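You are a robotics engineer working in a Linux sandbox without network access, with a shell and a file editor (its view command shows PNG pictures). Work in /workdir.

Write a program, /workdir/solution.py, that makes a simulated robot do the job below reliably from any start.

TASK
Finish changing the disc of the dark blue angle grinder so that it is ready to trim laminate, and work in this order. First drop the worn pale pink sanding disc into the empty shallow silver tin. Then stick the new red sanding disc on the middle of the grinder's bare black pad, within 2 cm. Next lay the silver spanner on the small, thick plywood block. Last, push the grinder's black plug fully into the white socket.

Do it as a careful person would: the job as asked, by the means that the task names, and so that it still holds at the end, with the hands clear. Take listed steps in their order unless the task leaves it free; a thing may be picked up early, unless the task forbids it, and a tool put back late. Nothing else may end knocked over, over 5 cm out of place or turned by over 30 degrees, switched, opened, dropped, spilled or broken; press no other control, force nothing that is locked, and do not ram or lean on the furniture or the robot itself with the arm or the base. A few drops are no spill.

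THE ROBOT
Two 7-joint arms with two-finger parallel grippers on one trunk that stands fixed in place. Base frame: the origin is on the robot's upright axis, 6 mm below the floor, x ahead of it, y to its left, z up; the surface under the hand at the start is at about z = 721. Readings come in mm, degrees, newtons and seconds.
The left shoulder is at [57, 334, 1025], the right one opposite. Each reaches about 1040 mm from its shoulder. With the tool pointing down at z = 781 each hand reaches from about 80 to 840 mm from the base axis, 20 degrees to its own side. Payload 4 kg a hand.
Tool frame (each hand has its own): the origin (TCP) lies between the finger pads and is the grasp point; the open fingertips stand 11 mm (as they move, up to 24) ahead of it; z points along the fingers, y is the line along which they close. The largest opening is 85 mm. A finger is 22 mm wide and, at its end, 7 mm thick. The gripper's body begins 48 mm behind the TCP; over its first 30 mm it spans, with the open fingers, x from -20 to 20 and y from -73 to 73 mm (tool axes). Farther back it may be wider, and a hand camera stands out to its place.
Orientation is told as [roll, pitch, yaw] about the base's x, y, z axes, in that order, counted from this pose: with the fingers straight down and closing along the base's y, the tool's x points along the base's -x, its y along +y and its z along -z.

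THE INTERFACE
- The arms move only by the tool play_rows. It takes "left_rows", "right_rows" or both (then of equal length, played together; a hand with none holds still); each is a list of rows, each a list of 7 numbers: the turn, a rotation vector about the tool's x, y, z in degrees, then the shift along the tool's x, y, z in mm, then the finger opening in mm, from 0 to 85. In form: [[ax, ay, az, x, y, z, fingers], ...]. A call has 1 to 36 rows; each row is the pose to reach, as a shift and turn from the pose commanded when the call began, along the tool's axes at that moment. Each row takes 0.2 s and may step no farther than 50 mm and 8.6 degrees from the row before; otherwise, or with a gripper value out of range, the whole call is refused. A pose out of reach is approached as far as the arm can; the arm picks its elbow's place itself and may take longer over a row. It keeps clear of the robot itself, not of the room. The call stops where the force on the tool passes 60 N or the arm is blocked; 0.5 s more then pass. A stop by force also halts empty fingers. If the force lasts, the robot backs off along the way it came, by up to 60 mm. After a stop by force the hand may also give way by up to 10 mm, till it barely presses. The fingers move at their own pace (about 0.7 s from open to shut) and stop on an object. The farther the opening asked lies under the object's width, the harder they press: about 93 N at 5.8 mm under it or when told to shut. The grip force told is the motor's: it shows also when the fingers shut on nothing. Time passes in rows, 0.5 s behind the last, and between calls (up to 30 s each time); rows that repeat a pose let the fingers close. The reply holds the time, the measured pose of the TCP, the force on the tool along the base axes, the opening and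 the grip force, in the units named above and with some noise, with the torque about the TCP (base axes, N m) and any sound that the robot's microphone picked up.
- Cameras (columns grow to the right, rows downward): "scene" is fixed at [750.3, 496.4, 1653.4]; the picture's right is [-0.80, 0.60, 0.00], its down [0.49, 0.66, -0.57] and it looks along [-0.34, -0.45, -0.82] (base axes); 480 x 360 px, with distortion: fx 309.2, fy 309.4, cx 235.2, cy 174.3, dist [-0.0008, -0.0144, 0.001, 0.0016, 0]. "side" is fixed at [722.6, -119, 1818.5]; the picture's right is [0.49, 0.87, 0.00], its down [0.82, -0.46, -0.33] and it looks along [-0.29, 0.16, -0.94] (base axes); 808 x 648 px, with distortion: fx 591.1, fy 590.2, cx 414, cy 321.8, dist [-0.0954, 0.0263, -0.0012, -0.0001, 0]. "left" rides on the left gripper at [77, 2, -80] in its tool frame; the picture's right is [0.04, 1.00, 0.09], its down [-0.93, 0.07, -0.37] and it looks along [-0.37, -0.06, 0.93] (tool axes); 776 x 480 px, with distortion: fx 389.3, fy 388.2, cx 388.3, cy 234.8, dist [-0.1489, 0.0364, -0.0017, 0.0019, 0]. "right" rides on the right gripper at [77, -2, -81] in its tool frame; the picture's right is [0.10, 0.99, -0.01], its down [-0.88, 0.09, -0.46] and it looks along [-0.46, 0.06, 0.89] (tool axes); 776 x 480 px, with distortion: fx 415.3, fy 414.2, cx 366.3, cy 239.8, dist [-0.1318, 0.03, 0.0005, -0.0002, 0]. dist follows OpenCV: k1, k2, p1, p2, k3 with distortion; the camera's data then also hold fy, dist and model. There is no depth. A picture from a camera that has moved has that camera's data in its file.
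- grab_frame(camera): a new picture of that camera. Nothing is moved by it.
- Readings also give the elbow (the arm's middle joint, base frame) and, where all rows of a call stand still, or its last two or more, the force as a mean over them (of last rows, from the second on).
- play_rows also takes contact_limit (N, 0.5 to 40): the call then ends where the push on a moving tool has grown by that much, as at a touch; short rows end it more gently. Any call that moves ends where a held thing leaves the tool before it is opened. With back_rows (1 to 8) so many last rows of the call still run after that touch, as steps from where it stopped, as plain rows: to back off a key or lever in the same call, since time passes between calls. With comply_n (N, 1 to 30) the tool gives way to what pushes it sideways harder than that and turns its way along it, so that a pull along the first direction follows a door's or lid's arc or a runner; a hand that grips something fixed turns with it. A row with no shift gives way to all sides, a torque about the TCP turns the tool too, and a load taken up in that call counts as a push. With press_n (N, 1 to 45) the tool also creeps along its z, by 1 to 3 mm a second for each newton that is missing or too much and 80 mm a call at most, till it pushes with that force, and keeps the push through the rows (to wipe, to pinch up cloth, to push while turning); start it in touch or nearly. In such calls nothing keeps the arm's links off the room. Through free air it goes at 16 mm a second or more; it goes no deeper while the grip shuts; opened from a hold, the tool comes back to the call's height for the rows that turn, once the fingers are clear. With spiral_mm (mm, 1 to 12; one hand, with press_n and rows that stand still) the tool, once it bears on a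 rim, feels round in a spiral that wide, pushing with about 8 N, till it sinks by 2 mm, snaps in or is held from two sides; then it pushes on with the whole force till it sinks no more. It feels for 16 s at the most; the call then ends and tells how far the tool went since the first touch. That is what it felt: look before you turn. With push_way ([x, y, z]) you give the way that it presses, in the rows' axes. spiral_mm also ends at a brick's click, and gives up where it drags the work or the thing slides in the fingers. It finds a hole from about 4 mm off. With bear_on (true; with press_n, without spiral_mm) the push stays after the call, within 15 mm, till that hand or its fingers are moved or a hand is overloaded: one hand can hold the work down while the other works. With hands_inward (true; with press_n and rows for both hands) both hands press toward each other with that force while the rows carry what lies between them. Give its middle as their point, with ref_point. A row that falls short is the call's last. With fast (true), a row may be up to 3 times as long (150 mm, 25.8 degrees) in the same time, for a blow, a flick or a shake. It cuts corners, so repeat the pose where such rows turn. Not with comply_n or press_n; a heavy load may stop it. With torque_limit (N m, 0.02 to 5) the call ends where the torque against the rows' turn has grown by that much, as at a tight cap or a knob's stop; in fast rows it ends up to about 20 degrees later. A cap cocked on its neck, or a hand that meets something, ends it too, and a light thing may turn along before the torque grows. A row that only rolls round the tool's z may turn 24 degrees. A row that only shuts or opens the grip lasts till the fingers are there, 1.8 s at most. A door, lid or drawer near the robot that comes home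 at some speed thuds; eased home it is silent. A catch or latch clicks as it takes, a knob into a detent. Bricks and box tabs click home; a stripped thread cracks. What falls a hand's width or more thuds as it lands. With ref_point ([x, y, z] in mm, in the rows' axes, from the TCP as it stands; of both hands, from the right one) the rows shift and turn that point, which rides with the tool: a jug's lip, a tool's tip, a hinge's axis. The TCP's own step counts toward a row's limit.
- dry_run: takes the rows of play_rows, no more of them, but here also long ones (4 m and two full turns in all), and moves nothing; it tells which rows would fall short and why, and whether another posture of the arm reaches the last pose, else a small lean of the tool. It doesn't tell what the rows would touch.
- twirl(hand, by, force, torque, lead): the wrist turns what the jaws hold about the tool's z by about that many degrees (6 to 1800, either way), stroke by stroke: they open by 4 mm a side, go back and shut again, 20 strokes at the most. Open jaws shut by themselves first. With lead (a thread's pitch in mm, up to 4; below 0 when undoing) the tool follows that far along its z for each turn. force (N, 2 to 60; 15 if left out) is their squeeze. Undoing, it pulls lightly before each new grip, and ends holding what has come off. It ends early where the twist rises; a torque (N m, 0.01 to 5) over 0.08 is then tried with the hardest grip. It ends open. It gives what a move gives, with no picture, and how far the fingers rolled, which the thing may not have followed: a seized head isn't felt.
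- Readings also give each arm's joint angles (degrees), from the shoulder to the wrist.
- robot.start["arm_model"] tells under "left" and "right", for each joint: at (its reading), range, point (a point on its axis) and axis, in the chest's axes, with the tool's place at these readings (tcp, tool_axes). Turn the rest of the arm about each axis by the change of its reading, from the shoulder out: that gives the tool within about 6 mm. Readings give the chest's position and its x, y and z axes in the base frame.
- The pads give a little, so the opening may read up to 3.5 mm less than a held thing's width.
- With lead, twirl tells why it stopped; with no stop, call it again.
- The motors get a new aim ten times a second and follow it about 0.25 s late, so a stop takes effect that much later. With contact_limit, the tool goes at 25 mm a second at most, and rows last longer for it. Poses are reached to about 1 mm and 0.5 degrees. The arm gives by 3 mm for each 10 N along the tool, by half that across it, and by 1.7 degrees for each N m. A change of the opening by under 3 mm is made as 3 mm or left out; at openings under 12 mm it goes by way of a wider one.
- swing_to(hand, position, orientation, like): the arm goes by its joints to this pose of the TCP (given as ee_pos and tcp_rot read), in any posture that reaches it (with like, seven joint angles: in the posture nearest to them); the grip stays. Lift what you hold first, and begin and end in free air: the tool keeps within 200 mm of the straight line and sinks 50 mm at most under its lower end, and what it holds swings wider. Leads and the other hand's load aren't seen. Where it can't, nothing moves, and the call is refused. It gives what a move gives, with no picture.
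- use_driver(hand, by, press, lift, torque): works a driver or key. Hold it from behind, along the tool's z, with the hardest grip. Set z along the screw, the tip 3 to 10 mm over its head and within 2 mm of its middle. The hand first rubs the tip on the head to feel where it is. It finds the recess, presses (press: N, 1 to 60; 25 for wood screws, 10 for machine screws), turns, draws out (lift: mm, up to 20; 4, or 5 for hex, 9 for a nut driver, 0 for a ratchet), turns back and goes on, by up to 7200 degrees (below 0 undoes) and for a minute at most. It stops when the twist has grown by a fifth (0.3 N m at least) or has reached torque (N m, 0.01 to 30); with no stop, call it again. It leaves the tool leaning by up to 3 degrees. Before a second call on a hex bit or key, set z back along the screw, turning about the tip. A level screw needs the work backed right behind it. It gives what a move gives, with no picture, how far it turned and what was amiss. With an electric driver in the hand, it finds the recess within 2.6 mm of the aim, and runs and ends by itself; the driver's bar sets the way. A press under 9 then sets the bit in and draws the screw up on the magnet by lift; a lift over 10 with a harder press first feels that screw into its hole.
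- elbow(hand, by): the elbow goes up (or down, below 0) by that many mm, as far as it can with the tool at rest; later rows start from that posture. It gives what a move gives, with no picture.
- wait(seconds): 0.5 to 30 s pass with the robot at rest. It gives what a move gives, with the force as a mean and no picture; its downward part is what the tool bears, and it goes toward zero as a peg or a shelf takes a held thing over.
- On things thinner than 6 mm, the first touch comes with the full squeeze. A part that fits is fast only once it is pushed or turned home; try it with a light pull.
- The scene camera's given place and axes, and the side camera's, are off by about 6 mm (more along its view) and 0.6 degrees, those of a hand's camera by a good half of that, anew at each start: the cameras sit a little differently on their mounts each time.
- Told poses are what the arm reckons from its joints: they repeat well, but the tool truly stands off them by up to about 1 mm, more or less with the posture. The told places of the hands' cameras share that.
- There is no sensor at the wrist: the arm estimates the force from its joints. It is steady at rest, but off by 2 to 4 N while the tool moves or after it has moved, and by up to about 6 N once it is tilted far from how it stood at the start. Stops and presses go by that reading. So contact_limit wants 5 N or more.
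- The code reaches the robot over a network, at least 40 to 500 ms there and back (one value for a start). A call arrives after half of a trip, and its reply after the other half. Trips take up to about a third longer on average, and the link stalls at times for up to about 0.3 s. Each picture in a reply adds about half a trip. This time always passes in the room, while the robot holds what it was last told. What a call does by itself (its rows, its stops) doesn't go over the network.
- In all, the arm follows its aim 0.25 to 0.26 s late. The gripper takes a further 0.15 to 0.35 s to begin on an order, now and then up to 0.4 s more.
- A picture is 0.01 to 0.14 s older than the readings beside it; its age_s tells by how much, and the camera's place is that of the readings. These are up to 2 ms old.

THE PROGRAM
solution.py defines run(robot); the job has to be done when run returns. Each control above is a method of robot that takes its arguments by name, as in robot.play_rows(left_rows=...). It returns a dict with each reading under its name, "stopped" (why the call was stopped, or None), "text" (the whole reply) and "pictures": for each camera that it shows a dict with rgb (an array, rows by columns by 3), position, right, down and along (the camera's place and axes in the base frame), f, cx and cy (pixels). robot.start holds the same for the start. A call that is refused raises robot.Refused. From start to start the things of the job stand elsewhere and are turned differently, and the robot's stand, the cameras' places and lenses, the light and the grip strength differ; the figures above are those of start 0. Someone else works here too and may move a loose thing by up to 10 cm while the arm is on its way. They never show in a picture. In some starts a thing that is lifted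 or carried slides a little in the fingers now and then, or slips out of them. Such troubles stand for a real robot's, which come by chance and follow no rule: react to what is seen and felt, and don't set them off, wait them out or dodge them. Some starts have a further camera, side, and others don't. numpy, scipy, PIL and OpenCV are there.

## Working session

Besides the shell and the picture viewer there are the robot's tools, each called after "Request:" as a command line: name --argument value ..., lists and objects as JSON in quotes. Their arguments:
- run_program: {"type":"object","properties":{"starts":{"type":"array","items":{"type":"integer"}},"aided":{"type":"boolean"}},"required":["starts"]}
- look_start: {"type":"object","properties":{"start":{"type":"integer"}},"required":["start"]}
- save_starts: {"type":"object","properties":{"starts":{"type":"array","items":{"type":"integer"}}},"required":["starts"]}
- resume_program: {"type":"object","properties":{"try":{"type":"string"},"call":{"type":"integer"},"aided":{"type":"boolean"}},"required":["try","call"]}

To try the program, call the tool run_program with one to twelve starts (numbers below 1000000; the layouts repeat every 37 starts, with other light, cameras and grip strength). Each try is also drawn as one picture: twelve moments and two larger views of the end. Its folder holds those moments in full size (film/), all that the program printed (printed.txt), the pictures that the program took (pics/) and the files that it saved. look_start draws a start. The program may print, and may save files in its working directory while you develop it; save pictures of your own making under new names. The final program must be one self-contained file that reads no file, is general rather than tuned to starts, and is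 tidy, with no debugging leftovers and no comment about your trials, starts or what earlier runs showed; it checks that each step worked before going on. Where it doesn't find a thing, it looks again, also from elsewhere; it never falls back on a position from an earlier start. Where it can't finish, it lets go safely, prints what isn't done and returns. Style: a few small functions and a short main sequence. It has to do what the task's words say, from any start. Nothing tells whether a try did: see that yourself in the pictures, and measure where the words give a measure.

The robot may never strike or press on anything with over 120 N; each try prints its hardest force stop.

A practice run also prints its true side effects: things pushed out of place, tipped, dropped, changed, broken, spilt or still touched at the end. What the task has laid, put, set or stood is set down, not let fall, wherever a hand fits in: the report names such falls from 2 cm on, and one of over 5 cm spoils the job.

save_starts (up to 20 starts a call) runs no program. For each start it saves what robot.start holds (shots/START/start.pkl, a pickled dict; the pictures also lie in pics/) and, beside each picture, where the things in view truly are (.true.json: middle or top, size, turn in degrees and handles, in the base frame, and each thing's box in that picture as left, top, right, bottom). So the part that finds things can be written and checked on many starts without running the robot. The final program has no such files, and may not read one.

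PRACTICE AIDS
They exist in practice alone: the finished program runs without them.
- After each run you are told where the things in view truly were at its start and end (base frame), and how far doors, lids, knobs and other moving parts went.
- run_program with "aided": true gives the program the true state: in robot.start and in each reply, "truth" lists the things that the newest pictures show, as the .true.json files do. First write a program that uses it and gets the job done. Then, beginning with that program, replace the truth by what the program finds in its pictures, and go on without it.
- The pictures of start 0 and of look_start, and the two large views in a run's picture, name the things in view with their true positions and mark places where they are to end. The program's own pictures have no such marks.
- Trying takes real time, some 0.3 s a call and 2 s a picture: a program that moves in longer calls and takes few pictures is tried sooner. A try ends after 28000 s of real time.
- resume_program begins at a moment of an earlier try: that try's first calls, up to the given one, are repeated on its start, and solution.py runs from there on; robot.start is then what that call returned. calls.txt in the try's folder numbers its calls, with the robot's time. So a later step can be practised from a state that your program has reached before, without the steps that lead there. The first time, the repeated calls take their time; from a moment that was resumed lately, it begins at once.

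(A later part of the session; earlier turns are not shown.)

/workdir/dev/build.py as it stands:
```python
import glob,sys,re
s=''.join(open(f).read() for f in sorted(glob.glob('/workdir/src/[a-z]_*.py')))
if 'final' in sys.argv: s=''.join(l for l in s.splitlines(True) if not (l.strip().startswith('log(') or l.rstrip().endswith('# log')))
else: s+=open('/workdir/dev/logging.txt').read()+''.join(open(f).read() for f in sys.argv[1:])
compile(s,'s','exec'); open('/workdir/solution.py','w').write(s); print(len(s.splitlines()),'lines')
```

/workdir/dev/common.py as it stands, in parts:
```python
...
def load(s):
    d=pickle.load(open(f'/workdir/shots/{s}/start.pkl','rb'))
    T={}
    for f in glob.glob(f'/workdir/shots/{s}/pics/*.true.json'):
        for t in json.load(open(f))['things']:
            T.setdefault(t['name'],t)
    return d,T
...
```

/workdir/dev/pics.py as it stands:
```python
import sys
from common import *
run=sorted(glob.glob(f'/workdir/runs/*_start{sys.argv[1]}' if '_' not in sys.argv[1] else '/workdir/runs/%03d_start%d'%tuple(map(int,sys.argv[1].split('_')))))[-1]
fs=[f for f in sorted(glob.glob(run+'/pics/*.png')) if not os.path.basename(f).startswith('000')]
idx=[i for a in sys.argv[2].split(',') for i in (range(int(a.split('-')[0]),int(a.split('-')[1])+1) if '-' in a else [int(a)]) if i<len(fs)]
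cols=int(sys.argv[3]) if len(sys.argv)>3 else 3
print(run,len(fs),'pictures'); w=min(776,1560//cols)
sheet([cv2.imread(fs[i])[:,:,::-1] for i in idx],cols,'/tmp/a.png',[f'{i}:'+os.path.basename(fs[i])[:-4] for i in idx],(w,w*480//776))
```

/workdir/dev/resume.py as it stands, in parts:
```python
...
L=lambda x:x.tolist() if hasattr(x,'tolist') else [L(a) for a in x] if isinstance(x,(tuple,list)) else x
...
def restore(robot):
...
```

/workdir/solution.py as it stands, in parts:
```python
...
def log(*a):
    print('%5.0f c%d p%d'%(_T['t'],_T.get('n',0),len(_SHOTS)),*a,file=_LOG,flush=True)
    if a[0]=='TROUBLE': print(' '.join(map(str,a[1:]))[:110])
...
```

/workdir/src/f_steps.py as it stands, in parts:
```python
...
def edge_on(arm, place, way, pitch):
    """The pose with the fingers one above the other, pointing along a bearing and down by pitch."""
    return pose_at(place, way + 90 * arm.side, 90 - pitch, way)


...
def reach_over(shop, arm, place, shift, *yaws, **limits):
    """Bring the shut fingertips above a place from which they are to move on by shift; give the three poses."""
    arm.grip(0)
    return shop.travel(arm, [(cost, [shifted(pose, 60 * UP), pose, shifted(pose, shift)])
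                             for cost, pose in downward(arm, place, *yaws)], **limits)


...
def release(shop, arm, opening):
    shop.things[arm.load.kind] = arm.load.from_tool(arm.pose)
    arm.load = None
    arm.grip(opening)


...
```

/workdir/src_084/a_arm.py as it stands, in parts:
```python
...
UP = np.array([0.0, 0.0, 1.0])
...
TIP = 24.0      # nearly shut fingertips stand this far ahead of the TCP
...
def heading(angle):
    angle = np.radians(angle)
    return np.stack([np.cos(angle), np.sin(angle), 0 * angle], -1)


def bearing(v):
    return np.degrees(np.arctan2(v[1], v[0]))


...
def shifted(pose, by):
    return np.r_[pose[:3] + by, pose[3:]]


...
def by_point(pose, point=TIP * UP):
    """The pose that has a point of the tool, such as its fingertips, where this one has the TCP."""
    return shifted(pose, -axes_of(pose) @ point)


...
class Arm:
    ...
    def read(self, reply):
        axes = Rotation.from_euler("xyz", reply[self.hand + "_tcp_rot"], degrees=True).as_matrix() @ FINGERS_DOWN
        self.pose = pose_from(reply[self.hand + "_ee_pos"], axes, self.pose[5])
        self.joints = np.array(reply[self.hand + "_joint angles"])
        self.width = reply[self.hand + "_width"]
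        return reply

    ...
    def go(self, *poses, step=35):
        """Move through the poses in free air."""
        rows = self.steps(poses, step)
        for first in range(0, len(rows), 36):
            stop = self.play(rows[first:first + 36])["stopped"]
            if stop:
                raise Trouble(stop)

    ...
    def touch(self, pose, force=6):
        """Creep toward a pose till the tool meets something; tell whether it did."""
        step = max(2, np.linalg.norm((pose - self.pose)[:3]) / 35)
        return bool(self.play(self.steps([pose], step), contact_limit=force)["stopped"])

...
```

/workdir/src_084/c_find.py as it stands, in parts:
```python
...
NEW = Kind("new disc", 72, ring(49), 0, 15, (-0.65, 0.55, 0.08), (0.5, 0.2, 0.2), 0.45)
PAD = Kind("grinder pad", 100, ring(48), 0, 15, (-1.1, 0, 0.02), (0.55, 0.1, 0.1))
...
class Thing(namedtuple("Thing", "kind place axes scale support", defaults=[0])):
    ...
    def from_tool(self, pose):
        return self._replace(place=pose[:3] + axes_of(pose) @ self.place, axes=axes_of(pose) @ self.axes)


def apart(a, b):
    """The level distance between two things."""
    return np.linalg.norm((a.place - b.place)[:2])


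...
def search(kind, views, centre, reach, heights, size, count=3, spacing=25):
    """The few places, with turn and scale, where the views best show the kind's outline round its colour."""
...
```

Request:
run_program --starts '[213,216,217,221,222,223,224,226,227,228,229,246]'

```text
start 213: the program ran to its end; ended at 453 s after 191 calls; force stops 0; side effects: none; picture: runs/095_start213/film.png
truly, at the start (base frame, mm): used sanding disc middle [503.0, -158.0, 820.0], turned 88.0 degrees; shallow tin middle [751.0, -26.0, 732.0], turned 176.0 degrees; new coarse disc middle [499.0, 27.0, 773.0], turned 88.0 degrees; grinder pad face top [682.0, 300.0, 803.0], turned 88.0 degrees; spanner middle [651.0, -13.0, 711.0], turned 78.0 degrees; plywood block middle [515.0, 187.0, 716.0], turned 178.0 degrees; grinder plug middle [427.0, -268.0, 728.0], turned 103.0 degrees; socket middle [358.0, -442.0, 737.0], turned 88.0 degrees; glue spreader middle [661.0, 169.0, 961.0], turned 137.0 degrees; cut-off glue bottle middle [661.0, 169.0, 834.0], turned 112.0 degrees; wood stain tin middle [523.0, -154.0, 763.0], turned 88.0 degrees; grinder switch middle [589.0, 271.0, 736.0], slid to 0.0 (shut 0.0, open 10.0); grinder pad middle [682.0, 300.0, 797.0], turned to 0.0 degrees (shut 0.0, open 360.0); grinder cord middle [436.0, 215.0, 716.0]; small wax polish tin middle [499.0, 27.0, 740.0], turned 88.0 degrees; angle grinder middle [568.0, 304.0, 742.0], turned -2.0 degrees
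truly, at the end (base frame, mm): used sanding disc middle [756.0, -24.0, 712.0], turned 90.0 degrees; shallow tin middle [754.0, -27.0, 732.0], turned 176.0 degrees; new coarse disc middle [685.0, 298.0, 803.0], turned 38.0 degrees; grinder pad face top [682.0, 300.0, 803.0], turned 88.0 degrees; spanner middle [514.0, 188.0, 729.0], turned 29.0 degrees; plywood block middle [515.0, 187.0, 716.0], turned 178.0 degrees; grinder plug middle [358.0, -442.0, 751.0], turned 88.0 degrees; socket middle [358.0, -442.0, 737.0], turned 88.0 degrees; glue spreader middle [661.0, 169.0, 961.0], turned 137.0 degrees; claw hammer middle [522.0, -448.0, 721.0], turned 95.0 degrees
truly, parts that move: grinder switch slides from 0 (shut) to 10 (open) mm: 0 at the start, 0 to 0 on the way, 0 at the end; grinder pad turns from 0 (shut) to 360 (open) degrees: 0 at the start, -0.1 to 0 on the way, -0.1 at the end

start 216: the program ran to its end; ended at 483 s after 190 calls; force stops 0; side effects: none; picture: runs/095_start216/film.png
truly, at the start (base frame, mm): used sanding disc middle [530.0, -142.0, 822.0], turned 86.0 degrees; shallow tin middle [740.0, -144.0, 734.0], turned -15.0 degrees; new coarse disc middle [535.0, 42.0, 777.0], turned 86.0 degrees; grinder pad face top [730.0, 305.0, 805.0], turned 86.0 degrees; spanner middle [696.0, -47.0, 714.0], turned -163.0 degrees; plywood block middle [541.0, 185.0, 718.0], turned -147.0 degrees; grinder plug middle [410.0, -207.0, 730.0], turned -110.0 degrees; socket middle [372.0, -418.0, 740.0], turned 86.0 degrees; glue spreader middle [680.0, 128.0, 952.0], turned 76.0 degrees; cut-off glue bottle middle [680.0, 128.0, 831.0], turned 51.0 degrees; wood stain tin middle [549.0, -139.0, 766.0], turned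 86.0 degrees; small wax polish tin middle [535.0, 42.0, 743.0], turned 86.0 degrees; claw hammer middle [536.0, -432.0, 725.0], turned 93.0 degrees; amber screw tub middle [673.0, -283.0, 747.0], turned 134.0 degrees; grinder cord middle [416.0, 198.0, 713.0]; grinder switch middle [636.0, 281.0, 738.0], slid to 0.0 (shut 0.0, open 10.0)
truly, at the end (base frame, mm): used sanding disc middle [742.0, -143.0, 715.0], turned 96.0 degrees; shallow tin middle [740.0, -144.0, 734.0], turned -15.0 degrees; new coarse disc middle [735.0, 305.0, 806.0], turned 134.0 degrees; grinder pad face top [730.0, 305.0, 805.0], turned 84.0 degrees; spanner middle [541.0, 183.0, 730.0], turned -146.0 degrees; plywood block middle [541.0, 185.0, 718.0], turned -147.0 degrees; grinder plug middle [372.0, -418.0, 753.0], turned -94.0 degrees; socket middle [372.0, -418.0, 740.0], turned 86.0 degrees
truly, parts that move: grinder switch slides from 0 (shut) to 10 (open) mm: 0 at the start, 0 to 0 on the way, 0 at the end; grinder pad turns from 0 (shut) to 360 (open) degrees: 0 at the start, -1.6 to 0 on the way, -1.5 at the end

start 217: the program ran to its end; ended at 449 s after 188 calls; force stops 0; side effects: none; picture: runs/095_start217/film.png
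truly, at the start (base frame, mm): used sanding disc middle [501.0, -59.0, 795.0], turned 95.0 degrees; shallow tin middle [669.0, -63.0, 709.0], turned 84.0 degrees; new coarse disc middle [477.0, 119.0, 748.0], turned 95.0 degrees; grinder pad face top [623.0, 405.0, 778.0], turned 95.0 degrees; spanner middle [631.0, 110.0, 689.0], turned -134.0 degrees; plywood block middle [411.0, 240.0, 694.0], turned -107.0 degrees; grinder plug middle [373.0, -145.0, 704.0], turned -76.0 degrees; socket middle [392.0, -350.0, 714.0], turned 95.0 degrees; glue spreader middle [626.0, 249.0, 932.0], turned 167.0 degrees; cut-off glue bottle middle [626.0, 249.0, 809.0], turned 142.0 degrees; small wax polish tin middle [477.0, 119.0, 716.0], turned 95.0 degrees; wood stain tin middle [519.0, -53.0, 740.0], turned 95.0 degrees; grinder pad middle [623.0, 405.0, 773.0], turned to 0.0 degrees (shut 0.0, open 360.0); grinder switch middle [536.0, 366.0, 713.0], slid to 0.0 (shut 0.0, open 10.0); amber screw tub middle [643.0, -178.0, 722.0], turned 140.0 degrees; angle grinder middle [512.0, 395.0, 719.0], turned 5.0 degrees
truly, at the end (base frame, mm): used sanding disc middle [673.0, -67.0, 690.0], turned 45.0 degrees; shallow tin middle [669.0, -63.0, 709.0], turned 84.0 degrees; new coarse disc middle [631.0, 401.0, 779.0], turned 43.0 degrees; grinder pad face top [623.0, 405.0, 778.0], turned 95.0 degrees; spanner middle [411.0, 240.0, 706.0], turned -105.0 degrees; plywood block middle [411.0, 240.0, 694.0], turned -107.0 degrees; grinder plug middle [392.0, -350.0, 728.0], turned -85.0 degrees; socket middle [392.0, -350.0, 714.0], turned 95.0 degrees; glue spreader middle [626.0, 249.0, 932.0], turned 167.0 degrees; grinder pad middle [623.0, 405.0, 773.0], turned to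 0.4 degrees (shut 0.0, open 360.0); angle grinder middle [512.0, 395.0, 719.0], turned 5.0 degrees
truly, parts that move: grinder pad turns from 0 (shut) to 360 (open) degrees: 0 at the start, 0 to 0.4 on the way, 0.4 at the end; grinder switch slides from 0 (shut) to 10 (open) mm: 0 at the start, 0 to 0 on the way, 0 at the end

start 221: the program ran to its end; ended at 493 s after 192 calls; force stops 0; side effects: none; picture: runs/095_start221/film.png
truly, at the start (base frame, mm): used sanding disc middle [524.0, -139.0, 831.0], turned 89.0 degrees; shallow tin middle [730.0, -153.0, 743.0], turned -78.0 degrees; new coarse disc middle [518.0, 46.0, 786.0], turned 89.0 degrees; grinder pad face top [700.0, 323.0, 814.0], turned 89.0 degrees; spanner middle [636.0, 28.0, 722.0], turned 41.0 degrees; plywood block middle [447.0, 187.0, 727.0], turned 119.0 degrees; grinder plug middle [434.0, -291.0, 739.0], turned 147.0 degrees; socket middle [381.0, -426.0, 748.0], turned 89.0 degrees; glue spreader middle [680.0, 203.0, 977.0], turned 146.0 degrees; cut-off glue bottle middle [680.0, 203.0, 848.0], turned 121.0 degrees; small wax polish tin middle [518.0, 46.0, 752.0], turned 89.0 degrees; wood stain tin middle [543.0, -135.0, 774.0], turned 89.0 degrees; grinder switch middle [606.0, 293.0, 747.0], slid to 0.0 (shut 0.0, open 10.0); grinder pad middle [700.0, 323.0, 808.0], turned to 0.0 degrees (shut 0.0, open 360.0); angle grinder middle [585.0, 326.0, 753.0], turned -1.0 degrees; claw hammer middle [546.0, -431.0, 732.0], turned 96.0 degrees
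truly, at the end (base frame, mm): used sanding disc middle [733.0, -151.0, 723.0], turned 100.0 degrees; shallow tin middle [730.0, -153.0, 743.0], turned -78.0 degrees; new coarse disc middle [699.0, 323.0, 815.0], turned 29.0 degrees; grinder pad face top [700.0, 323.0, 814.0], turned 89.0 degrees; spanner middle [446.0, 186.0, 738.0], turned 120.0 degrees; plywood block middle [447.0, 187.0, 727.0], turned 119.0 degrees; grinder plug middle [381.0, -426.0, 762.0], turned 89.0 degrees; socket middle [381.0, -426.0, 748.0], turned 89.0 degrees; glue spreader middle [680.0, 203.0, 977.0], turned 146.0 degrees
truly, parts that move: grinder switch slides from 0 (shut) to 10 (open) mm: 0 at the start, 0 to 0 on the way, 0 at the end; grinder pad turns from 0 (shut) to 360 (open) degrees: 0 at the start, -0.3 to 0 on the way, -0.3 at the end

start 222: the program ran to its end; ended at 440 s after 189 calls; force stops 0; side effects: none; picture: runs/095_start222/film.png
truly, at the start (base frame, mm): used sanding disc middle [503.0, -62.0, 835.0], turned 97.0 degrees; shallow tin middle [728.0, -24.0, 746.0], turned -179.0 degrees; new coarse disc middle [473.0, 122.0, 788.0], turned 97.0 degrees; grinder pad face top [616.0, 422.0, 817.0], turned 97.0 degrees; spanner middle [671.0, 134.0, 725.0], turned -13.0 degrees; plywood block middle [378.0, 264.0, 729.0], turned -35.0 degrees; grinder plug middle [484.0, -459.0, 741.0], turned 148.0 degrees; socket middle [400.0, -367.0, 751.0], turned 97.0 degrees; glue spreader middle [553.0, 275.0, 986.0], turned 149.0 degrees; cut-off glue bottle middle [553.0, 275.0, 853.0], turned 124.0 degrees; small wax polish tin middle [473.0, 122.0, 754.0], turned 97.0 degrees; wood stain tin middle [522.0, -55.0, 778.0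], turned 97.0 degrees; claw hammer middle [565.0, -349.0, 735.0], turned 104.0 degrees; grinder switch middle [527.0, 379.0, 750.0], slid to 0.0 (shut 0.0, open 10.0); grinder pad middle [616.0, 422.0, 811.0], turned to 0.0 degrees (shut 0.0, open 360.0); grinder cord middle [357.0, 254.0, 731.0]
truly, at the end (base frame, mm): used sanding disc middle [729.0, -21.0, 726.0], turned 73.0 degrees; shallow tin middle [729.0, -25.0, 746.0], turned -179.0 degrees; new coarse disc middle [620.0, 420.0, 818.0], turned 47.0 degrees; grinder pad face top [616.0, 422.0, 817.0], turned 97.0 degrees; spanner middle [377.0, 265.0, 741.0], turned -20.0 degrees; plywood block middle [378.0, 264.0, 729.0], turned -35.0 degrees; grinder plug middle [400.0, -367.0, 765.0], turned 96.0 degrees; socket middle [400.0, -367.0, 751.0], turned 97.0 degrees; glue spreader middle [553.0, 275.0, 986.0], turned 149.0 degrees; cut-off glue bottle middle [553.0, 275.0, 853.0], turned 124.0 degrees; grinder pad middle [616.0, 422.0, 811.0], turned to 0.2 degrees (shut 0.0, open 360.0); angle grinder middle [501.0, 409.0, 756.0], turned 7.0 degrees; grinder switch middle [527.0, 379.0, 750.0], slid to 0.0 (shut 0.0, open 10.0); flat file middle [549.0, 495.0, 723.0], turned -171.0 degrees
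truly, parts that move: grinder switch slides from 0 (shut) to 10 (open) mm: 0 at the start, 0 to 0 on the way, 0 at the end; grinder pad turns from 0 (shut) to 360 (open) degrees: 0 at the start, 0 to 0.2 on the way, 0.2 at the end

start 223: the program ran to its end; ended at 462 s after 191 calls; force stops 0; side effects: none; picture: runs/095_start223/film.png
truly, at the start (base frame, mm): used sanding disc middle [540.0, -113.0, 821.0], turned 89.0 degrees; shallow tin middle [757.0, -128.0, 734.0], turned 75.0 degrees; new coarse disc middle [536.0, 71.0, 777.0], turned 89.0 degrees; grinder pad face top [716.0, 343.0, 804.0], turned 89.0 degrees; spanner middle [680.0, 30.0, 714.0], turned 13.0 degrees; plywood block middle [442.0, 202.0, 719.0], turned 84.0 degrees; grinder plug middle [436.0, -159.0, 730.0], turned 141.0 degrees; socket middle [399.0, -395.0, 739.0], turned 89.0 degrees; wood stain tin middle [560.0, -108.0, 765.0], turned 89.0 degrees; glue spreader middle [706.0, 200.0, 977.0], turned 149.0 degrees; claw hammer middle [562.0, -400.0, 725.0], turned 96.0 degrees; laminate chip middle [651.0, -297.0, 711.0], turned 141.0 degrees; small wax polish tin middle [536.0, 71.0, 743.0], turned 89.0 degrees; cut-off glue bottle middle [706.0, 200.0, 843.0], turned 124.0 degrees; amber screw tub middle [769.0, -270.0, 747.0], turned 76.0 degrees; grinder cord middle [418.0, 286.0, 712.0]
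truly, at the end (base frame, mm): used sanding disc middle [760.0, -129.0, 714.0], turned 99.0 degrees; shallow tin middle [757.0, -128.0, 734.0], turned 75.0 degrees; new coarse disc middle [713.0, 344.0, 805.0], turned 38.0 degrees; grinder pad face top [716.0, 343.0, 804.0], turned 89.0 degrees; spanner middle [442.0, 201.0, 731.0], turned 84.0 degrees; plywood block middle [442.0, 202.0, 719.0], turned 84.0 degrees; grinder plug middle [399.0, -395.0, 753.0], turned 89.0 degrees; socket middle [399.0, -395.0, 739.0], turned 89.0 degrees; glue spreader middle [706.0, 200.0, 977.0], turned 149.0 degrees
truly, parts that move: grinder pad turns from 0 (shut) to 360 (open) degrees: 0 at the start, -0.2 to 0 on the way, -0.2 at the end; grinder switch slides from 0 (shut) to 10 (open) mm: 0 at the start, 0 to 0 on the way, 0 at the end

start 224: the program ran to its end; ended at 451 s after 192 calls; force stops 0; side effects: none; picture: runs/095_start224/film.png
truly, at the start (base frame, mm): used sanding disc middle [535.0, -134.0, 818.0], turned 95.0 degrees; shallow tin middle [741.0, -133.0, 731.0], turned 175.0 degrees; new coarse disc middle [512.0, 46.0, 776.0], turned 95.0 degrees; grinder pad face top [660.0, 334.0, 801.0], turned 95.0 degrees; spanner middle [718.0, 35.0, 711.0], turned -149.0 degrees; plywood block middle [437.0, 188.0, 715.0], turned -44.0 degrees; grinder plug middle [488.0, -200.0, 727.0], turned -19.0 degrees; socket middle [425.0, -427.0, 736.0], turned 95.0 degrees; glue spreader middle [652.0, 144.0, 963.0], turned 103.0 degrees; cut-off glue bottle middle [652.0, 144.0, 835.0], turned 78.0 degrees; grinder pad middle [660.0, 334.0, 795.0], turned to 0.0 degrees (shut 0.0, open 360.0); grinder switch middle [572.0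, 295.0, 735.0], slid to 0.0 (shut 0.0, open 10.0); angle grinder middle [548.0, 325.0, 741.0], turned 5.0 degrees; small wax polish tin middle [512.0, 46.0, 741.0], turned 95.0 degrees; grinder cord middle [383.0, 215.0, 716.0]; wood stain tin middle [554.0, -127.0, 762.0], turned 95.0 degrees
truly, at the end (base frame, mm): used sanding disc middle [745.0, -133.0, 712.0], turned 105.0 degrees; shallow tin middle [741.0, -133.0, 731.0], turned 175.0 degrees; new coarse disc middle [664.0, 335.0, 801.0], turned 46.0 degrees; grinder pad face top [660.0, 334.0, 801.0], turned 96.0 degrees; spanner middle [437.0, 188.0, 726.0], turned 137.0 degrees; plywood block middle [437.0, 188.0, 715.0], turned -44.0 degrees; grinder plug middle [425.0, -427.0, 750.0], turned -86.0 degrees; socket middle [425.0, -427.0, 736.0], turned 95.0 degrees; glue spreader middle [652.0, 144.0, 963.0], turned 103.0 degrees; grinder pad middle [660.0, 334.0, 795.0], turned to 1.3 degrees (shut 0.0, open 360.0)
truly, parts that move: grinder pad turns from 0 (shut) to 360 (open) degrees: 0 at the start, 0 to 1.3 on the way, 1.3 at the end; grinder switch slides from 0 (shut) to 10 (open) mm: 0 at the start, 0 to 0 on the way, 0 at the end; spindle lock button slides from 0 (shut) to 4 (open) mm: -0 at the start, -0 to -0 on the way, -0 at the end

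start 226: the program ran to its end; ended at 501 s after 196 calls; force stops 0; side effects: none; picture: runs/095_start226/film.png
truly, at the start (base frame, mm): used sanding disc middle [522.0, -124.0, 813.0], turned 87.0 degrees; shallow tin middle [724.0, -160.0, 726.0], turned -99.0 degrees; new coarse disc middle [525.0, 59.0, 773.0], turned 87.0 degrees; grinder pad face top [715.0, 324.0, 796.0], turned 87.0 degrees; spanner middle [680.0, 11.0, 705.0], turned 47.0 degrees; plywood block middle [484.0, 191.0, 710.0], turned 165.0 degrees; grinder plug middle [433.0, -456.0, 722.0], turned -169.0 degrees; socket middle [370.0, -401.0, 731.0], turned 87.0 degrees; glue spreader middle [713.0, 212.0, 950.0], turned 146.0 degrees; small wax polish tin middle [525.0, 59.0, 737.0], turned 87.0 degrees; cut-off glue bottle middle [713.0, 212.0, 825.0], turned 121.0 degrees; wood stain tin middle [542.0, -121.0, 757.0], turned 87.0 degrees; grinder switch middle [621.0, 298.0, 730.0], slid to 0.0 (shut 0.0, open 10.0); grinder pad middle [715.0, 324.0, 791.0], turned to 0.0 degrees (shut 0.0, open 360.0); angle grinder middle [602.0, 331.0, 736.0], turned -3.0 degrees; claw hammer middle [533.0, -412.0, 717.0], turned 93.0 degrees
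truly, at the end (base frame, mm): used sanding disc middle [727.0, -162.0, 707.0], turned 100.0 degrees; shallow tin middle [724.0, -160.0, 726.0], turned -99.0 degrees; new coarse disc middle [711.0, 324.0, 797.0], turned 137.0 degrees; grinder pad face top [715.0, 324.0, 796.0], turned 86.0 degrees; spanner middle [484.0, 192.0, 721.0], turned -15.0 degrees; plywood block middle [484.0, 191.0, 710.0], turned 165.0 degrees; grinder plug middle [370.0, -402.0, 745.0], turned -93.0 degrees; socket middle [370.0, -401.0, 731.0], turned 87.0 degrees; glue spreader middle [713.0, 212.0, 950.0], turned 146.0 degrees
truly, parts that move: grinder switch slides from 0 (shut) to 10 (open) mm: 0 at the start, 0 to 0 on the way, 0 at the end; grinder pad turns from 0 (shut) to 360 (open) degrees: 0 at the start, -0.1 to 0 on the way, -0.1 at the end

start 227: the program ran to its end; ended at 522 s after 215 calls; force stops 0; side effects: none; picture: runs/095_start227/film.png
truly, at the start (base frame, mm): used sanding disc middle [535.0, -63.0, 897.0], turned 94.0 degrees; shallow tin middle [781.0, 39.0, 801.0], turned 4.0 degrees; new coarse disc middle [510.0, 138.0, 850.0], turned 94.0 degrees; grinder pad face top [678.0, 458.0, 878.0], turned 94.0 degrees; spanner middle [790.0, 162.0, 778.0], turned 171.0 degrees; plywood block middle [410.0, 291.0, 783.0], turned -77.0 degrees; grinder plug middle [462.0, -82.0, 796.0], turned 75.0 degrees; socket middle [411.0, -390.0, 808.0], turned 94.0 degrees; glue spreader middle [688.0, 292.0, 1052.0], turned 131.0 degrees; small wax polish tin middle [510.0, 138.0, 812.0], turned 94.0 degrees; wood stain tin middle [557.0, -56.0, 835.0], turned 94.0 degrees; cut-off glue bottle middle [688.0, 292.0, 912.0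], turned 106.0 degrees; grinder cord middle [393.0, 342.0, 788.0]; grinder switch middle [580.0, 416.0, 805.0], slid to 0.0 (shut 0.0, open 11.0); angle grinder middle [553.0, 449.0, 812.0], turned 4.0 degrees
truly, at the end (base frame, mm): used sanding disc middle [773.0, 35.0, 779.0], turned 73.0 degrees; shallow tin middle [769.0, 35.0, 801.0], turned 12.0 degrees; new coarse disc middle [675.0, 461.0, 879.0], turned 55.0 degrees; grinder pad face top [678.0, 458.0, 878.0], turned 95.0 degrees; spanner middle [409.0, 289.0, 795.0], turned 104.0 degrees; plywood block middle [410.0, 291.0, 783.0], turned -77.0 degrees; grinder plug middle [411.0, -390.0, 821.0], turned -86.0 degrees; socket middle [411.0, -390.0, 808.0], turned 94.0 degrees; glue spreader middle [688.0, 292.0, 1052.0], turned 131.0 degrees; angle grinder middle [553.0, 449.0, 812.0], turned 4.0 degrees; grinder pad middle [678.0, 458.0, 872.0], turned to 0.4 degrees (shut 0.0, open 360.0); grinder switch middle [580.0, 416.0, 805.0], slid to 0.0 (shut 0.0, open 11.0); cut-off glue bottle middle [688.0, 292.0, 912.0], turned 106.0 degrees; grinder cord middle [352.0, 304.0, 778.0]; flat file middle [617.0, 538.0, 776.0], turned -167.0 degrees; claw hammer middle [591.0, -377.0, 790.0], turned 101.0 degrees
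truly, parts that move: grinder switch slides from 0 (shut) to 11 (open) mm: 0 at the start, 0 to 0 on the way, 0 at the end; grinder pad turns from 0 (shut) to 360 (open) degrees: 0 at the start, 0 to 0.4 on the way, 0.4 at the end; spindle lock button slides from 0 (shut) to 4 (open) mm: -0 at the start, -0 to -0 on the way, -0 at the end
spanner the left arm has no free way there

start 228: the program ran to its end; ended at 383 s after 174 calls; force stops 0; side effects: disc coarse tipped; picture: runs/095_start228/film.png
truly, at the start (base frame, mm): used sanding disc middle [540.0, -166.0, 839.0], turned 85.0 degrees; shallow tin middle [783.0, -145.0, 750.0], turned -10.0 degrees; new coarse disc middle [548.0, 21.0, 793.0], turned 85.0 degrees; grinder pad face top [750.0, 287.0, 822.0], turned 85.0 degrees; spanner middle [648.0, -81.0, 729.0], turned -104.0 degrees; plywood block middle [518.0, 165.0, 734.0], turned 39.0 degrees; grinder plug middle [422.0, -293.0, 746.0], turned -14.0 degrees; socket middle [376.0, -444.0, 756.0], turned 85.0 degrees; glue spreader middle [710.0, 124.0, 972.0], turned 163.0 degrees; wood stain tin middle [560.0, -163.0, 782.0], turned 85.0 degrees; claw hammer middle [543.0, -461.0, 739.0], turned 92.0 degrees; laminate chip middle [635.0, -364.0, 726.0], turned -168.0 degrees; amber screw tub middle [707.0, -307.0, 763.0], turned 129.0 degrees; small wax polish tin middle [548.0, 21.0, 759.0], turned 85.0 degrees; cut-off glue bottle middle [710.0, 124.0, 848.0], turned 138.0 degrees; grinder cord middle [440.0, 202.0, 733.0]
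truly, at the end (base frame, mm): used sanding disc middle [788.0, -144.0, 730.0], turned 105.0 degrees; shallow tin middle [783.0, -145.0, 750.0], turned -10.0 degrees; new coarse disc middle [810.0, 269.0, 757.0], turned 145.0 degrees; grinder pad face top [750.0, 287.0, 822.0], turned 85.0 degrees; spanner middle [648.0, -81.0, 729.0], turned -104.0 degrees; plywood block middle [518.0, 165.0, 734.0], turned 39.0 degrees; grinder plug middle [422.0, -293.0, 746.0], turned -14.0 degrees; socket middle [376.0, -444.0, 756.0], turned 85.0 degrees; claw hammer middle [543.0, -461.0, 739.0], turned 92.0 degrees
truly, parts that move: grinder switch slides from 0 (shut) to 11 (open) mm: 0 at the start, 0 to 0 on the way, 0 at the end; grinder pad turns from 0 (shut) to 360 (open) degrees: 0 at the start, 0 to 0.1 on the way, 0.1 at the end
Not done: new disc onto the pad, spanner onto the block, plug into the socket (the new disc is not to be found).

start 229: the program ran to its end; ended at 304 s after 128 calls; force stops 0; side effects: disc coarse was dropped, not set down; picture: runs/095_start229/film.png
truly, at the start (base frame, mm): used sanding disc middle [538.0, -132.0, 814.0], turned 94.0 degrees; shallow tin middle [771.0, -134.0, 727.0], turned 3.0 degrees; new coarse disc middle [516.0, 48.0, 766.0], turned 94.0 degrees; grinder pad face top [668.0, 332.0, 797.0], turned 94.0 degrees; spanner middle [701.0, 16.0, 707.0], turned -135.0 degrees; plywood block middle [478.0, 222.0, 711.0], turned -168.0 degrees; grinder plug middle [476.0, -287.0, 724.0], turned -87.0 degrees; socket middle [424.0, -423.0, 732.0], turned 94.0 degrees; glue spreader middle [701.0, 212.0, 941.0], turned 116.0 degrees; cut-off glue bottle middle [701.0, 212.0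, 822.0], turned 91.0 degrees; grinder pad middle [668.0, 332.0, 791.0], turned to 0.0 degrees (shut 0.0, open 360.0); grinder switch middle [580.0, 295.0, 731.0], slid to 0.0 (shut 0.0, open 10.0); wood stain tin middle [556.0, -126.0, 758.0], turned 94.0 degrees; small wax polish tin middle [516.0, 48.0, 735.0], turned 94.0 degrees; claw hammer middle [584.0, -413.0, 717.0], turned 101.0 degrees; angle grinder middle [557.0, 324.0, 737.0], turned 4.0 degrees
truly, at the end (base frame, mm): used sanding disc middle [774.0, -133.0, 708.0], turned 45.0 degrees; shallow tin middle [771.0, -134.0, 727.0], turned 3.0 degrees; new coarse disc middle [743.0, 317.0, 704.0], turned 163.0 degrees; grinder pad face top [668.0, 332.0, 797.0], turned 94.0 degrees; spanner middle [701.0, 16.0, 707.0], turned -135.0 degrees; plywood block middle [478.0, 222.0, 711.0], turned -168.0 degrees; grinder plug middle [476.0, -287.0, 724.0], turned -87.0 degrees; socket middle [424.0, -423.0, 732.0], turned 94.0 degrees; glue spreader middle [701.0, 212.0, 941.0], turned 116.0 degrees
truly, parts that move: grinder pad turns from 0 (shut) to 360 (open) degrees: 0 at the start, 0 to 0 on the way, 0 at the end; grinder switch slides from 0 (shut) to 10 (open) mm: 0 at the start, 0 to 0 on the way, 0 at the end
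Not done: new disc onto the pad, spanner onto the block, plug into the socket (the disc is not in the middle of the pad).

start 246: the program ran to its end; ended at 607 s after 228 calls; force stops 0; side effects: none; picture: runs/095_start246/film.png
truly, at the start (base frame, mm): used sanding disc middle [495.0, -133.0, 921.0], turned 89.0 degrees; shallow tin middle [733.0, -150.0, 823.0], turned 5.0 degrees; new coarse disc middle [491.0, 73.0, 870.0], turned 89.0 degrees; grinder pad face top [694.0, 379.0, 902.0], turned 89.0 degrees; spanner middle [734.0, 49.0, 800.0], turned -60.0 degrees; plywood block middle [410.0, 222.0, 805.0], turned 160.0 degrees; grinder plug middle [409.0, -185.0, 819.0], turned -179.0 degrees; socket middle [336.0, -451.0, 831.0], turned 89.0 degrees; glue spreader middle [622.0, 193.0, 1083.0], turned 96.0 degrees; cut-off glue bottle middle [622.0, 193.0, 939.0], turned 71.0 degrees; wood stain tin middle [518.0, -128.0, 858.0], turned 89.0 degrees; small wax polish tin middle [491.0, 73.0, 833.0], turned 89.0 degrees; grinder cord middle [342.0, 309.0, 801.0]; grinder switch middle [590.0, 346.0, 828.0], slid to 0.0 (shut 0.0, open 12.0); claw hammer middle [518.0, -457.0, 813.0], turned 95.0 degrees; angle grinder middle [567.0, 382.0, 835.0], turned -1.0 degrees
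truly, at the end (base frame, mm): used sanding disc middle [731.0, -150.0, 801.0], turned 119.0 degrees; shallow tin middle [733.0, -150.0, 823.0], turned 5.0 degrees; new coarse disc middle [685.0, 378.0, 903.0], turned 37.0 degrees; grinder pad face top [697.0, 374.0, 902.0], turned 85.0 degrees; spanner middle [411.0, 221.0, 818.0], turned -19.0 degrees; plywood block middle [410.0, 222.0, 805.0], turned 160.0 degrees; grinder plug middle [336.0, -451.0, 845.0], turned -92.0 degrees; socket middle [336.0, -451.0, 831.0], turned 89.0 degrees; glue spreader middle [622.0, 193.0, 1083.0], turned 96.0 degrees; angle grinder middle [570.0, 388.0, 835.0], turned -6.0 degrees; claw hammer middle [518.0, -457.0, 813.0], turned 95.0 degrees; grinder switch middle [590.0, 350.0, 828.0], slid to 0.0 (shut 0.0, open 12.0); grinder pad middle [697.0, 374.0, 896.0], turned to 1.0 degrees (shut 0.0, open 360.0); flat file middle [636.0, 459.0, 799.0], turned 171.0 degrees; cut-off glue bottle middle [622.0, 193.0, 939.0], turned 71.0 degrees; laminate chip middle [620.0, -343.0, 797.0], turned -149.0 degrees
truly, parts that move: grinder switch slides from 0 (shut) to 12 (open) mm: 0 at the start, 0 to 0 on the way, 0 at the end; grinder pad turns from 0 (shut) to 360 (open) degrees: 0 at the start, 0 to 1 on the way, 1 at the end
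spanner the left arm has no free way there
```

```bash
cd /workdir && for s in 228 229; do echo == $s; sed -n '/on pad/,$p' runs/095_start$s/log.txt | sed 's/  */ /g' | cut -c1-170 | head -36; done; for d in runs/095*; do grep -a -B1 -m1 pressed $d/log.txt | tr '\n' ' ' | sed 's/  */ /g' | cut -c1-120; echo; done
```

```text
== 228
 170 c79 p30 on pad [-202.6 -265.7 -26.4]
 172 c80 p30 choose left [515. 114. 930. -71. -26. 20.] cost 118 gap 3 (6) play 22
 178 c82 p31 stayed new disc [-0.2 -1.2] 0.99
 183 c85 p31 grasp [529.8 71.9 819.7 -71.2 -25.6 20. ] w 1.2
 190 c89 p31 grasp [530.2 71.4 819.7 -71.5 -26.6 20.4] w 1.2
 192 c90 p31 choose left [715. 293. 933. -11. -64. 80.] cost 10 gap 18 (7) play 24
 200 c92 p31 load [754. 287. 914.9] w 1.2
 200 c92 p32 stayed grinder pad [ 0.8 -0. ] 0.83
 200 c92 p32 lay pitch 25 steep 58
 213 c98 p32 choose left [ 786. 235. 1022. 6. -18. 200.] cost 55 gap 23 (18) play 22*
 219 c100 p33 choose left [ 667. 214. 1086. 3. -4. 40.] cost 37 gap 24 (18) play 16*
 227 c102 p34 choose left [641. 286. 994. 0. -20. 0.] cost 25 gap 16 (18) play 15
 231 c104 p35 find new disc 3 [765.2 283.4 822.1] 0.52 0.94 scale 0.96
 231 c104 p35 on pad [14.4 -3.5 3.1]
 233 c105 p35 choose left [827. 268. 899. -6. -23. 166.] cost 42 gap 32 (15) play 32
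 250 c110 p35 choose left [798. 232. 999. 6. -18. 200.] cost 50 gap 18 (18) play 23
 253 c112 p36 choose left [ 679. 211. 1063. 3. -4. 40.] cost 38 gap 20 (18) play 19*
 261 c114 p37 choose left [653. 283. 971. 0. -20. 0.] cost 25 gap 23 (18) play 16
 266 c116 p38 find new disc 3 [783.9 277.2 822.3] 0.54 0.94 scale 0.96
 268 c117 p38 choose left [845. 259. 900. -7. -23. 164.] cost 43 gap 30 (15) play 22
 287 c122 p38 choose left [817. 225. 999. 6. -18. 200.] cost 57 gap 20 (18) play 9
 290 c124 p39 choose left [ 678. 239. 1063. 2. -5. 20.] cost 47 gap 21 (18) play 14*
 299 c126 p40 choose left [677. 398. 956. 4. -10. 20.] cost 48 gap 30 (18) play 15
 302 c128 p41 choose left [ 420. 480. 1140. 0. -0. 70.] cost -0 gap 58 (8) play 21
 360 c166 p59 choose left [565. 190. 930. -7. -19. -20.] cost 87 gap 54 (18) play 14
 367 c168 p60 choose left [640. -17. 930. 17. -10. 60.] cost 88 gap 21 (18) play 20
 372 c170 p61 choose left [565. 73. 930. 7. -19. 20.] cost 136 gap 40 (18) play 36
 376 c172 p62 find new disc 3 [731.9 123.6 729.3] 0.08 0.28 scale 0.97
 376 c172 p62 choose left [ 420. 480. 1140. 0. -0. 70.] cost 3 gap 70 (18) play 21
== 229
 180 c81 p30 on pad [-152.2 -284.2 -27.7]
 182 c82 p30 choose left [483. 139. 905. -71. -26. 20.] cost 131 gap 3 (6) play 18
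 188 c84 p31 stayed new disc [-1. 1.4] 0.99
 193 c87 p31 grasp [498. 96.7 794.2 -71.3 -25.9 20.1] w 1.3
 199 c91 p31 grasp [498.3 97.5 795.1 -71.7 -25.9 20.1] w 1.3
 201 c92 p31 choose left [633. 338. 909. -11. -64. 80.] cost 10 gap 18 (7) play 12
 209 c94 p31 load [669.7 332.5 892.2] w 1.3
 209 c94 p32 stayed grinder pad [-0.4 0.2] 0.77
 209 c94 p32 lay pitch 25 steep 58
 221 c100 p32 choose left [ 706. 302. 1083. -6. -8. 140.] cost 33 gap 25 (18) play 21
 225 c102 p33 choose left [570. 276. 982. -4. -1. 100.] cost 33 gap 22 (18) play 32
 229 c104 p34 choose left [601. 332. 994. 0. -5. 0.] cost 23 gap 22 (18) play 5
 234 c106 p35 find new disc 3 [686.2 329.4 798.6] 0.62 0.89 scale 0.94
 234 c106 p35 on pad [17.7 -2.8 2.8]
 236 c107 p35 choose left [754. 327. 876. -21. -9. 173.] cost 83 gap 13 (15) play 25
 254 c112 p35 choose left [748. 327. 975. -19. -3. 100.] cost 71 gap 9 (18) play 16*
 262 c114 p36 choose left [ 600. 257. 1039. 3. -4. 40.] cost 35 gap 19 (18) play 36
 266 c116 p37 choose left [574. 329. 948. 0. -20. 0.] cost 18 gap 20 (18) play 12
 270 c118 p38 find new disc 3 [743. 316.9 705. ] 0.14 0.65 scale 0.93
 270 c118 p38 choose left [731. 386. 878. -5. -1. 280.] cost 49 gap 19 (18) play 17
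 281 c121 p39 choose left [801. 335. 882. -16. -9. 120.] cost 104 gap 11 (18) play 20
 288 c123 p40 choose left [778. 347. 967. 6. -8. 220.] cost 144 gap 12 (18) play 15
 293 c125 p41 find new disc 3 [742.9 316.6 705.7] 0.31 0.95 scale 0.93
 295 c126 p41 centred 76 18 0.04
 295 c126 p41 choose left [ 420. 480. 1140. 0. -0. 70.] cost 0 gap 57 (18) play 25
 244 c108 p35 land True 0.0 247 c110 p35 pressed [ 0.9 -0.4 -18.3 0.1 -0.4 0.2] 

 259 c108 p35 land True -0.1 263 c110 p35 pressed [ 1.5 1. -18.4 0.1 -0.3 -0.1] 

 239 c107 p35 land True -1.2 243 c109 p35 pressed [ 0.8 0.8 -17.1 0.1 0. 0.1] 

 270 c109 p35 land True -0.8 274 c111 p35 pressed [ 0.3 0.1 -18. 0.1 -0.3 -0.1] 

 234 c107 p35 land True -1.2 237 c109 p35 pressed [ 0.4 -0.3 -17.2 0. -0.1 -0.3] 

 254 c109 p35 land True -1.0 258 c111 p35 pressed [ 0.4 -0. -17.2 -0. -0.1 0.5] 

 247 c109 p35 land True -0.5 250 c111 p35 pressed [ 0.4 -0.7 -18. 0.1 0. 0.1] 

 280 c111 p35 land True 0.2 284 c113 p35 pressed [ 0.5 0.1 -18.4 -0.1 -0.3 0. ] 

 248 c109 p35 land True -0.2 252 c111 p35 pressed [ 0.5 0.5 -18.1 -0. -0.2 -0. ] 



 308 c123 p38 land True 1.0 312 c125 p38 pressed [ 0.1 0.9 -19.2 0.1 -0.4 0.4] 
```

```bash
cd /workdir/dev && python3 pics.py 95_228 30-33 4 && cp /tmp/a.png /tmp/a1.png && python3 pics.py 95_229 30-33 4 && cp /tmp/a.png /tmp/a2.png && python3 pics.py 95_224 30-33 4 && python3 -c "
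import cv2,numpy as np
cv2.imwrite('/tmp/a.png',np.vstack([cv2.imread('/tmp/'+f) for f in ('a1.png','a2.png','a.png')]))"
```

```text
/workdir/runs/095_start228 62 pictures
/workdir/runs/095_start229 41 pictures
/workdir/runs/095_start224 56 pictures
```

View /tmp/a.png

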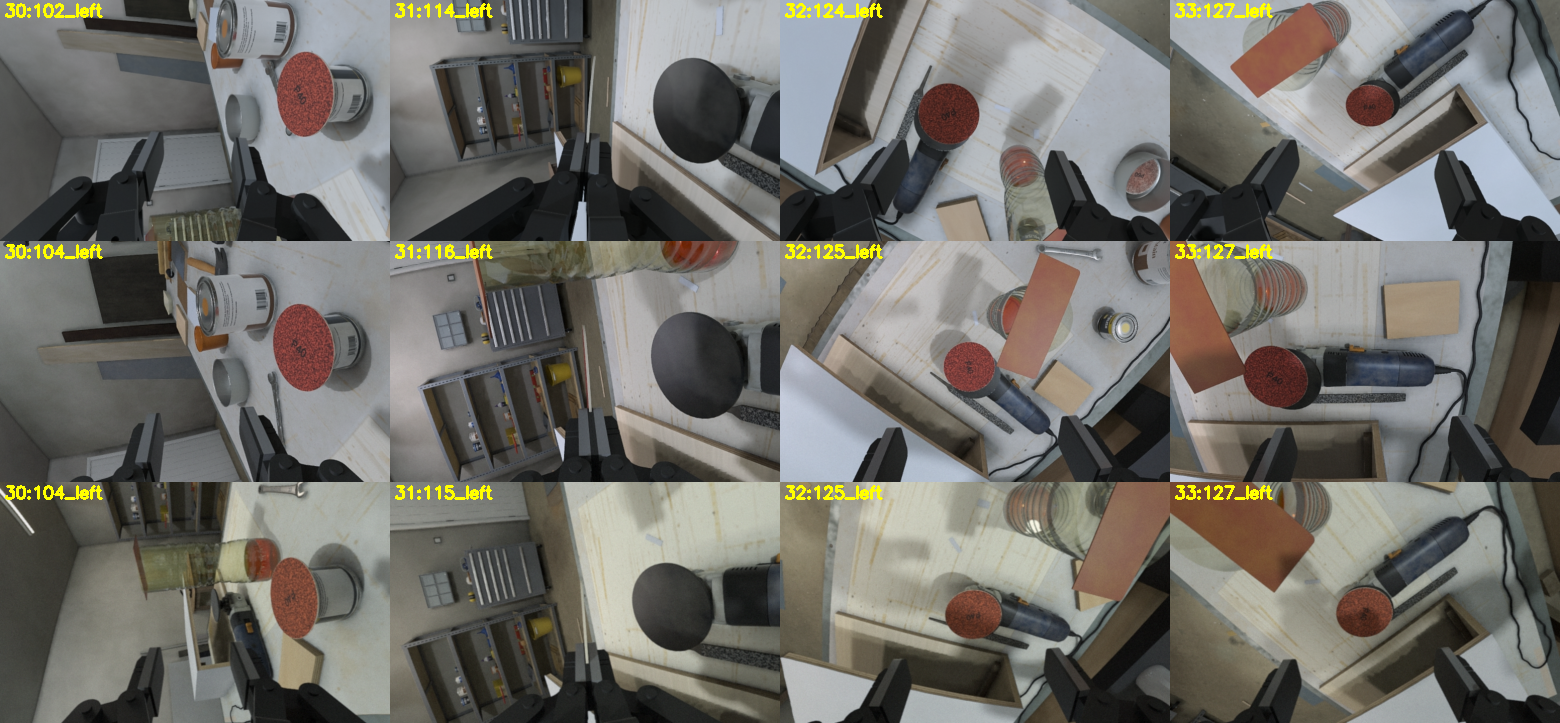

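```bash
cd /workdir/dev && cat > /tmp/body.txt <<'E'

def run(robot):
    shop = restore(robot); L = shop.left
    def show(tag):
        T = {t["name"]: t for t in robot.grab_frame(camera="scene").get("truth")}
        if "new coarse disc" not in T: T = {t["name"]: t for t in robot.grab_frame(camera="left").get("truth")}
        t = T.get("new coarse disc")
        print(tag, by_point(L.pose, -TIP * UP)[:3].round(), t and (t["centre"], t["tilt"]), L.load.from_tool(L.pose).place.round() if L.load else "")
        if t and not L.load: shop.things[NEW] = shop.things[NEW]._replace(place=np.array(t["centre"]) + 0 * UP, axes=np.eye(3))
    show("start")
    arm = L; radius, opening, pad, way, pitch, steep = arm.load.radius, 40, shop.things[PAD], -10, 25, 58
    far = pad.place + (radius - 2) * heading(way)
    landed = by_point(edge_on(arm, far + 6 * UP, way, pitch), arm.load.place + radius * UP)
    near = pad.place - (radius - 8) * heading(way)
    tipped = by_point(edge_on(arm, near + 10 * UP, way, steep), [0, arm.side * opening / 2, TIP])
    out = shifted(tipped, -30 * heading(way))
    arm.go(shifted(landed, 12 * UP), step=20); arm.go(landed, step=4); show("landed")
    release(shop, arm, opening); show("opened")
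    for p in np.linspace(landed, tipped, 5)[1:]:
        arm.go(p, step=4); show("tip")
    arm.go(out, step=4); show("out"); arm.go(shifted(out, 100 * UP))
    disc = shop.things[NEW]
    way = bearing(pad.place - disc.place)
    above, start, end = reach_over(shop, arm, disc.place - (disc.radius + 26) * heading(way) - 9 * UP,
                                   (apart(disc, pad) + 13) * heading(way), way, but=(NEW, PAD))
    arm.go(start, step=12); print(start.round())
    for p in np.linspace(start, end, 7)[2:]:
        arm.touch(p, 8); show("nudge")
    arm.go(start, step=12); show("back"); arm.go(above, step=12); show("up")
E
python3 resume.py 95_228 31 /tmp/body.txt
```

```text
1420 lines
```

Request:
resume_program --try "095_start228" --call 92 --aided true

```text
start 228: the program ran to its end; ended at 233 s after 49 calls; force stops 0; side effects: none; picture: runs/096_start228/film.png
truly, at the start (base frame, mm): used sanding disc middle [540.0, -166.0, 839.0], turned 85.0 degrees; shallow tin middle [783.0, -145.0, 750.0], turned -10.0 degrees; new coarse disc middle [548.0, 21.0, 793.0], turned 85.0 degrees; grinder pad face top [750.0, 287.0, 822.0], turned 85.0 degrees; spanner middle [648.0, -81.0, 729.0], turned -104.0 degrees; plywood block middle [518.0, 165.0, 734.0], turned 39.0 degrees; grinder plug middle [422.0, -293.0, 746.0], turned -14.0 degrees; socket middle [376.0, -444.0, 756.0], turned 85.0 degrees; glue spreader middle [710.0, 124.0, 972.0], turned 163.0 degrees; wood stain tin middle [560.0, -163.0, 782.0], turned 85.0 degrees; claw hammer middle [543.0, -461.0, 739.0], turned 92.0 degrees; laminate chip middle [635.0, -364.0, 726.0], turned -168.0 degrees; amber screw tub middle [707.0, -307.0, 763.0], turned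 129.0 degrees; small wax polish tin middle [548.0, 21.0, 759.0], turned 85.0 degrees; cut-off glue bottle middle [710.0, 124.0, 848.0], turned 138.0 degrees; grinder cord middle [440.0, 202.0, 733.0]
truly, at the end (base frame, mm): 
truly, parts that move: grinder switch slides from 0 (shut) to 11 (open) mm: 0 at the start, 0 to 0 on the way, 0 at the end; grinder pad turns from 0 (shut) to 360 (open) degrees: 0 at the start, 0 to 0 on the way, 0 at the end
start [737. 290. 923.] None [754. 287. 915.]
landed [737. 289. 853.] None [754. 286. 845.]
opened [737. 289. 853.] None 
tip [735. 290. 849.] None 
tip [734. 289. 846.] None 
tip [731. 292. 843.] None 
tip [728. 290. 840.] None 
out [700. 296. 839.] None 
[820. 268. 862.  -3. -12. 165.]
nudge [820. 268. 839.] None 
nudge [816. 269. 837.] None 
nudge [814. 269. 839.] None 
nudge [812. 270. 838.] None 
nudge [809. 271. 839.] None 
back [824. 267. 837.] None 
up [825. 266. 898.] None
```

```bash
cd /workdir && python3 - <<'E'
import glob,re,numpy as np,collections
D=collections.defaultdict(list)
for f in sorted(glob.glob('runs/0[3-9]*/log.txt')):
    s=open(f,errors='ignore').read()
    m=re.search(r'choose left \[([^\]]*)\][^\n]*\n[^\n]*load[^\n]*\n[^\n]*stayed grinder pad[^\n]*\n[^\n]*lay pitch (\d+) steep (\d+).*?on pad \[([^\]]*)\]',s,re.S)
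    if not m: continue
    way=np.radians(float(m[1].split()[5])-90); o=np.array(m[4].split(),float)
    n=re.search(r'on pad \[[^\]]*\]\n[^\n]*choose left \[([^\]]*)\].*?find new disc.*?centred (\d+) (\d+)',s[m.end()-40:],re.S)
    D[m[2],m[3]].append('%s:%+.0f/%+.0f'%(f[6:-8].replace('_start','_'),o[0]*np.cos(way)+o[1]*np.sin(way),-o[0]*np.sin(way)+o[1]*np.cos(way)))
    if n: print(f[5:-8],'nudge',o[:2],n[1].split()[3:],'->',n[2],n[3])
for k,v in D.items(): print(k,' '.join(v))
E
```

```text
074_start171 nudge [-16.3   2.5] ['0.', '-0.', '-9.'] -> 6 12
095_start229 nudge [17.7 -2.8] ['-21.', '-9.', '173.'] -> 76 18
095_start246 nudge [-12.9   2.9] ['0.', '-0.', '167.'] -> 9 12
('25', '58') 74_160:+2/+1 74_161:+2/-1 74_162:-3/-1 74_163:+4/-0 74_164:-6/+1 74_165:-0/-0 74_166:+3/-0 74_168:+5/+1 74_169:+2/+0 74_170:-2/+0 95_213:+4/-2 95_216:+5/+0 95_221:-1/-0 95_222:+3/-1 95_223:-2/-0 95_226:-4/-1 95_227:-4/+1 95_228:+15/-1 95_229:+18/+0 95_246:-13/+1
('32', '58') 74_167:+1/+0 74_171:-16/-0 80_188:+1/+1 95_217:+7/-1 95_224:+2/+1
```

```bash
cd /workdir/dev && python3 - <<'E'
import cv2,glob,numpy as np
fs=sorted(glob.glob('/workdir/runs/096_start228/pics/*left.png')); print([f[-12:-9] for f in fs])
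T=[cv2.resize(cv2.imread(f)[0:440,180:680],(375,330)) for f in fs[1:9]]
cv2.imwrite('/tmp/a.png',np.vstack([np.hstack(T[:4]),np.hstack(T[4:])]))
E
```

```text
['115', '117', '121', '124', '127', '130', '133', '136', '139', '146', '149', '152', '155', '158', '161', '164']
```

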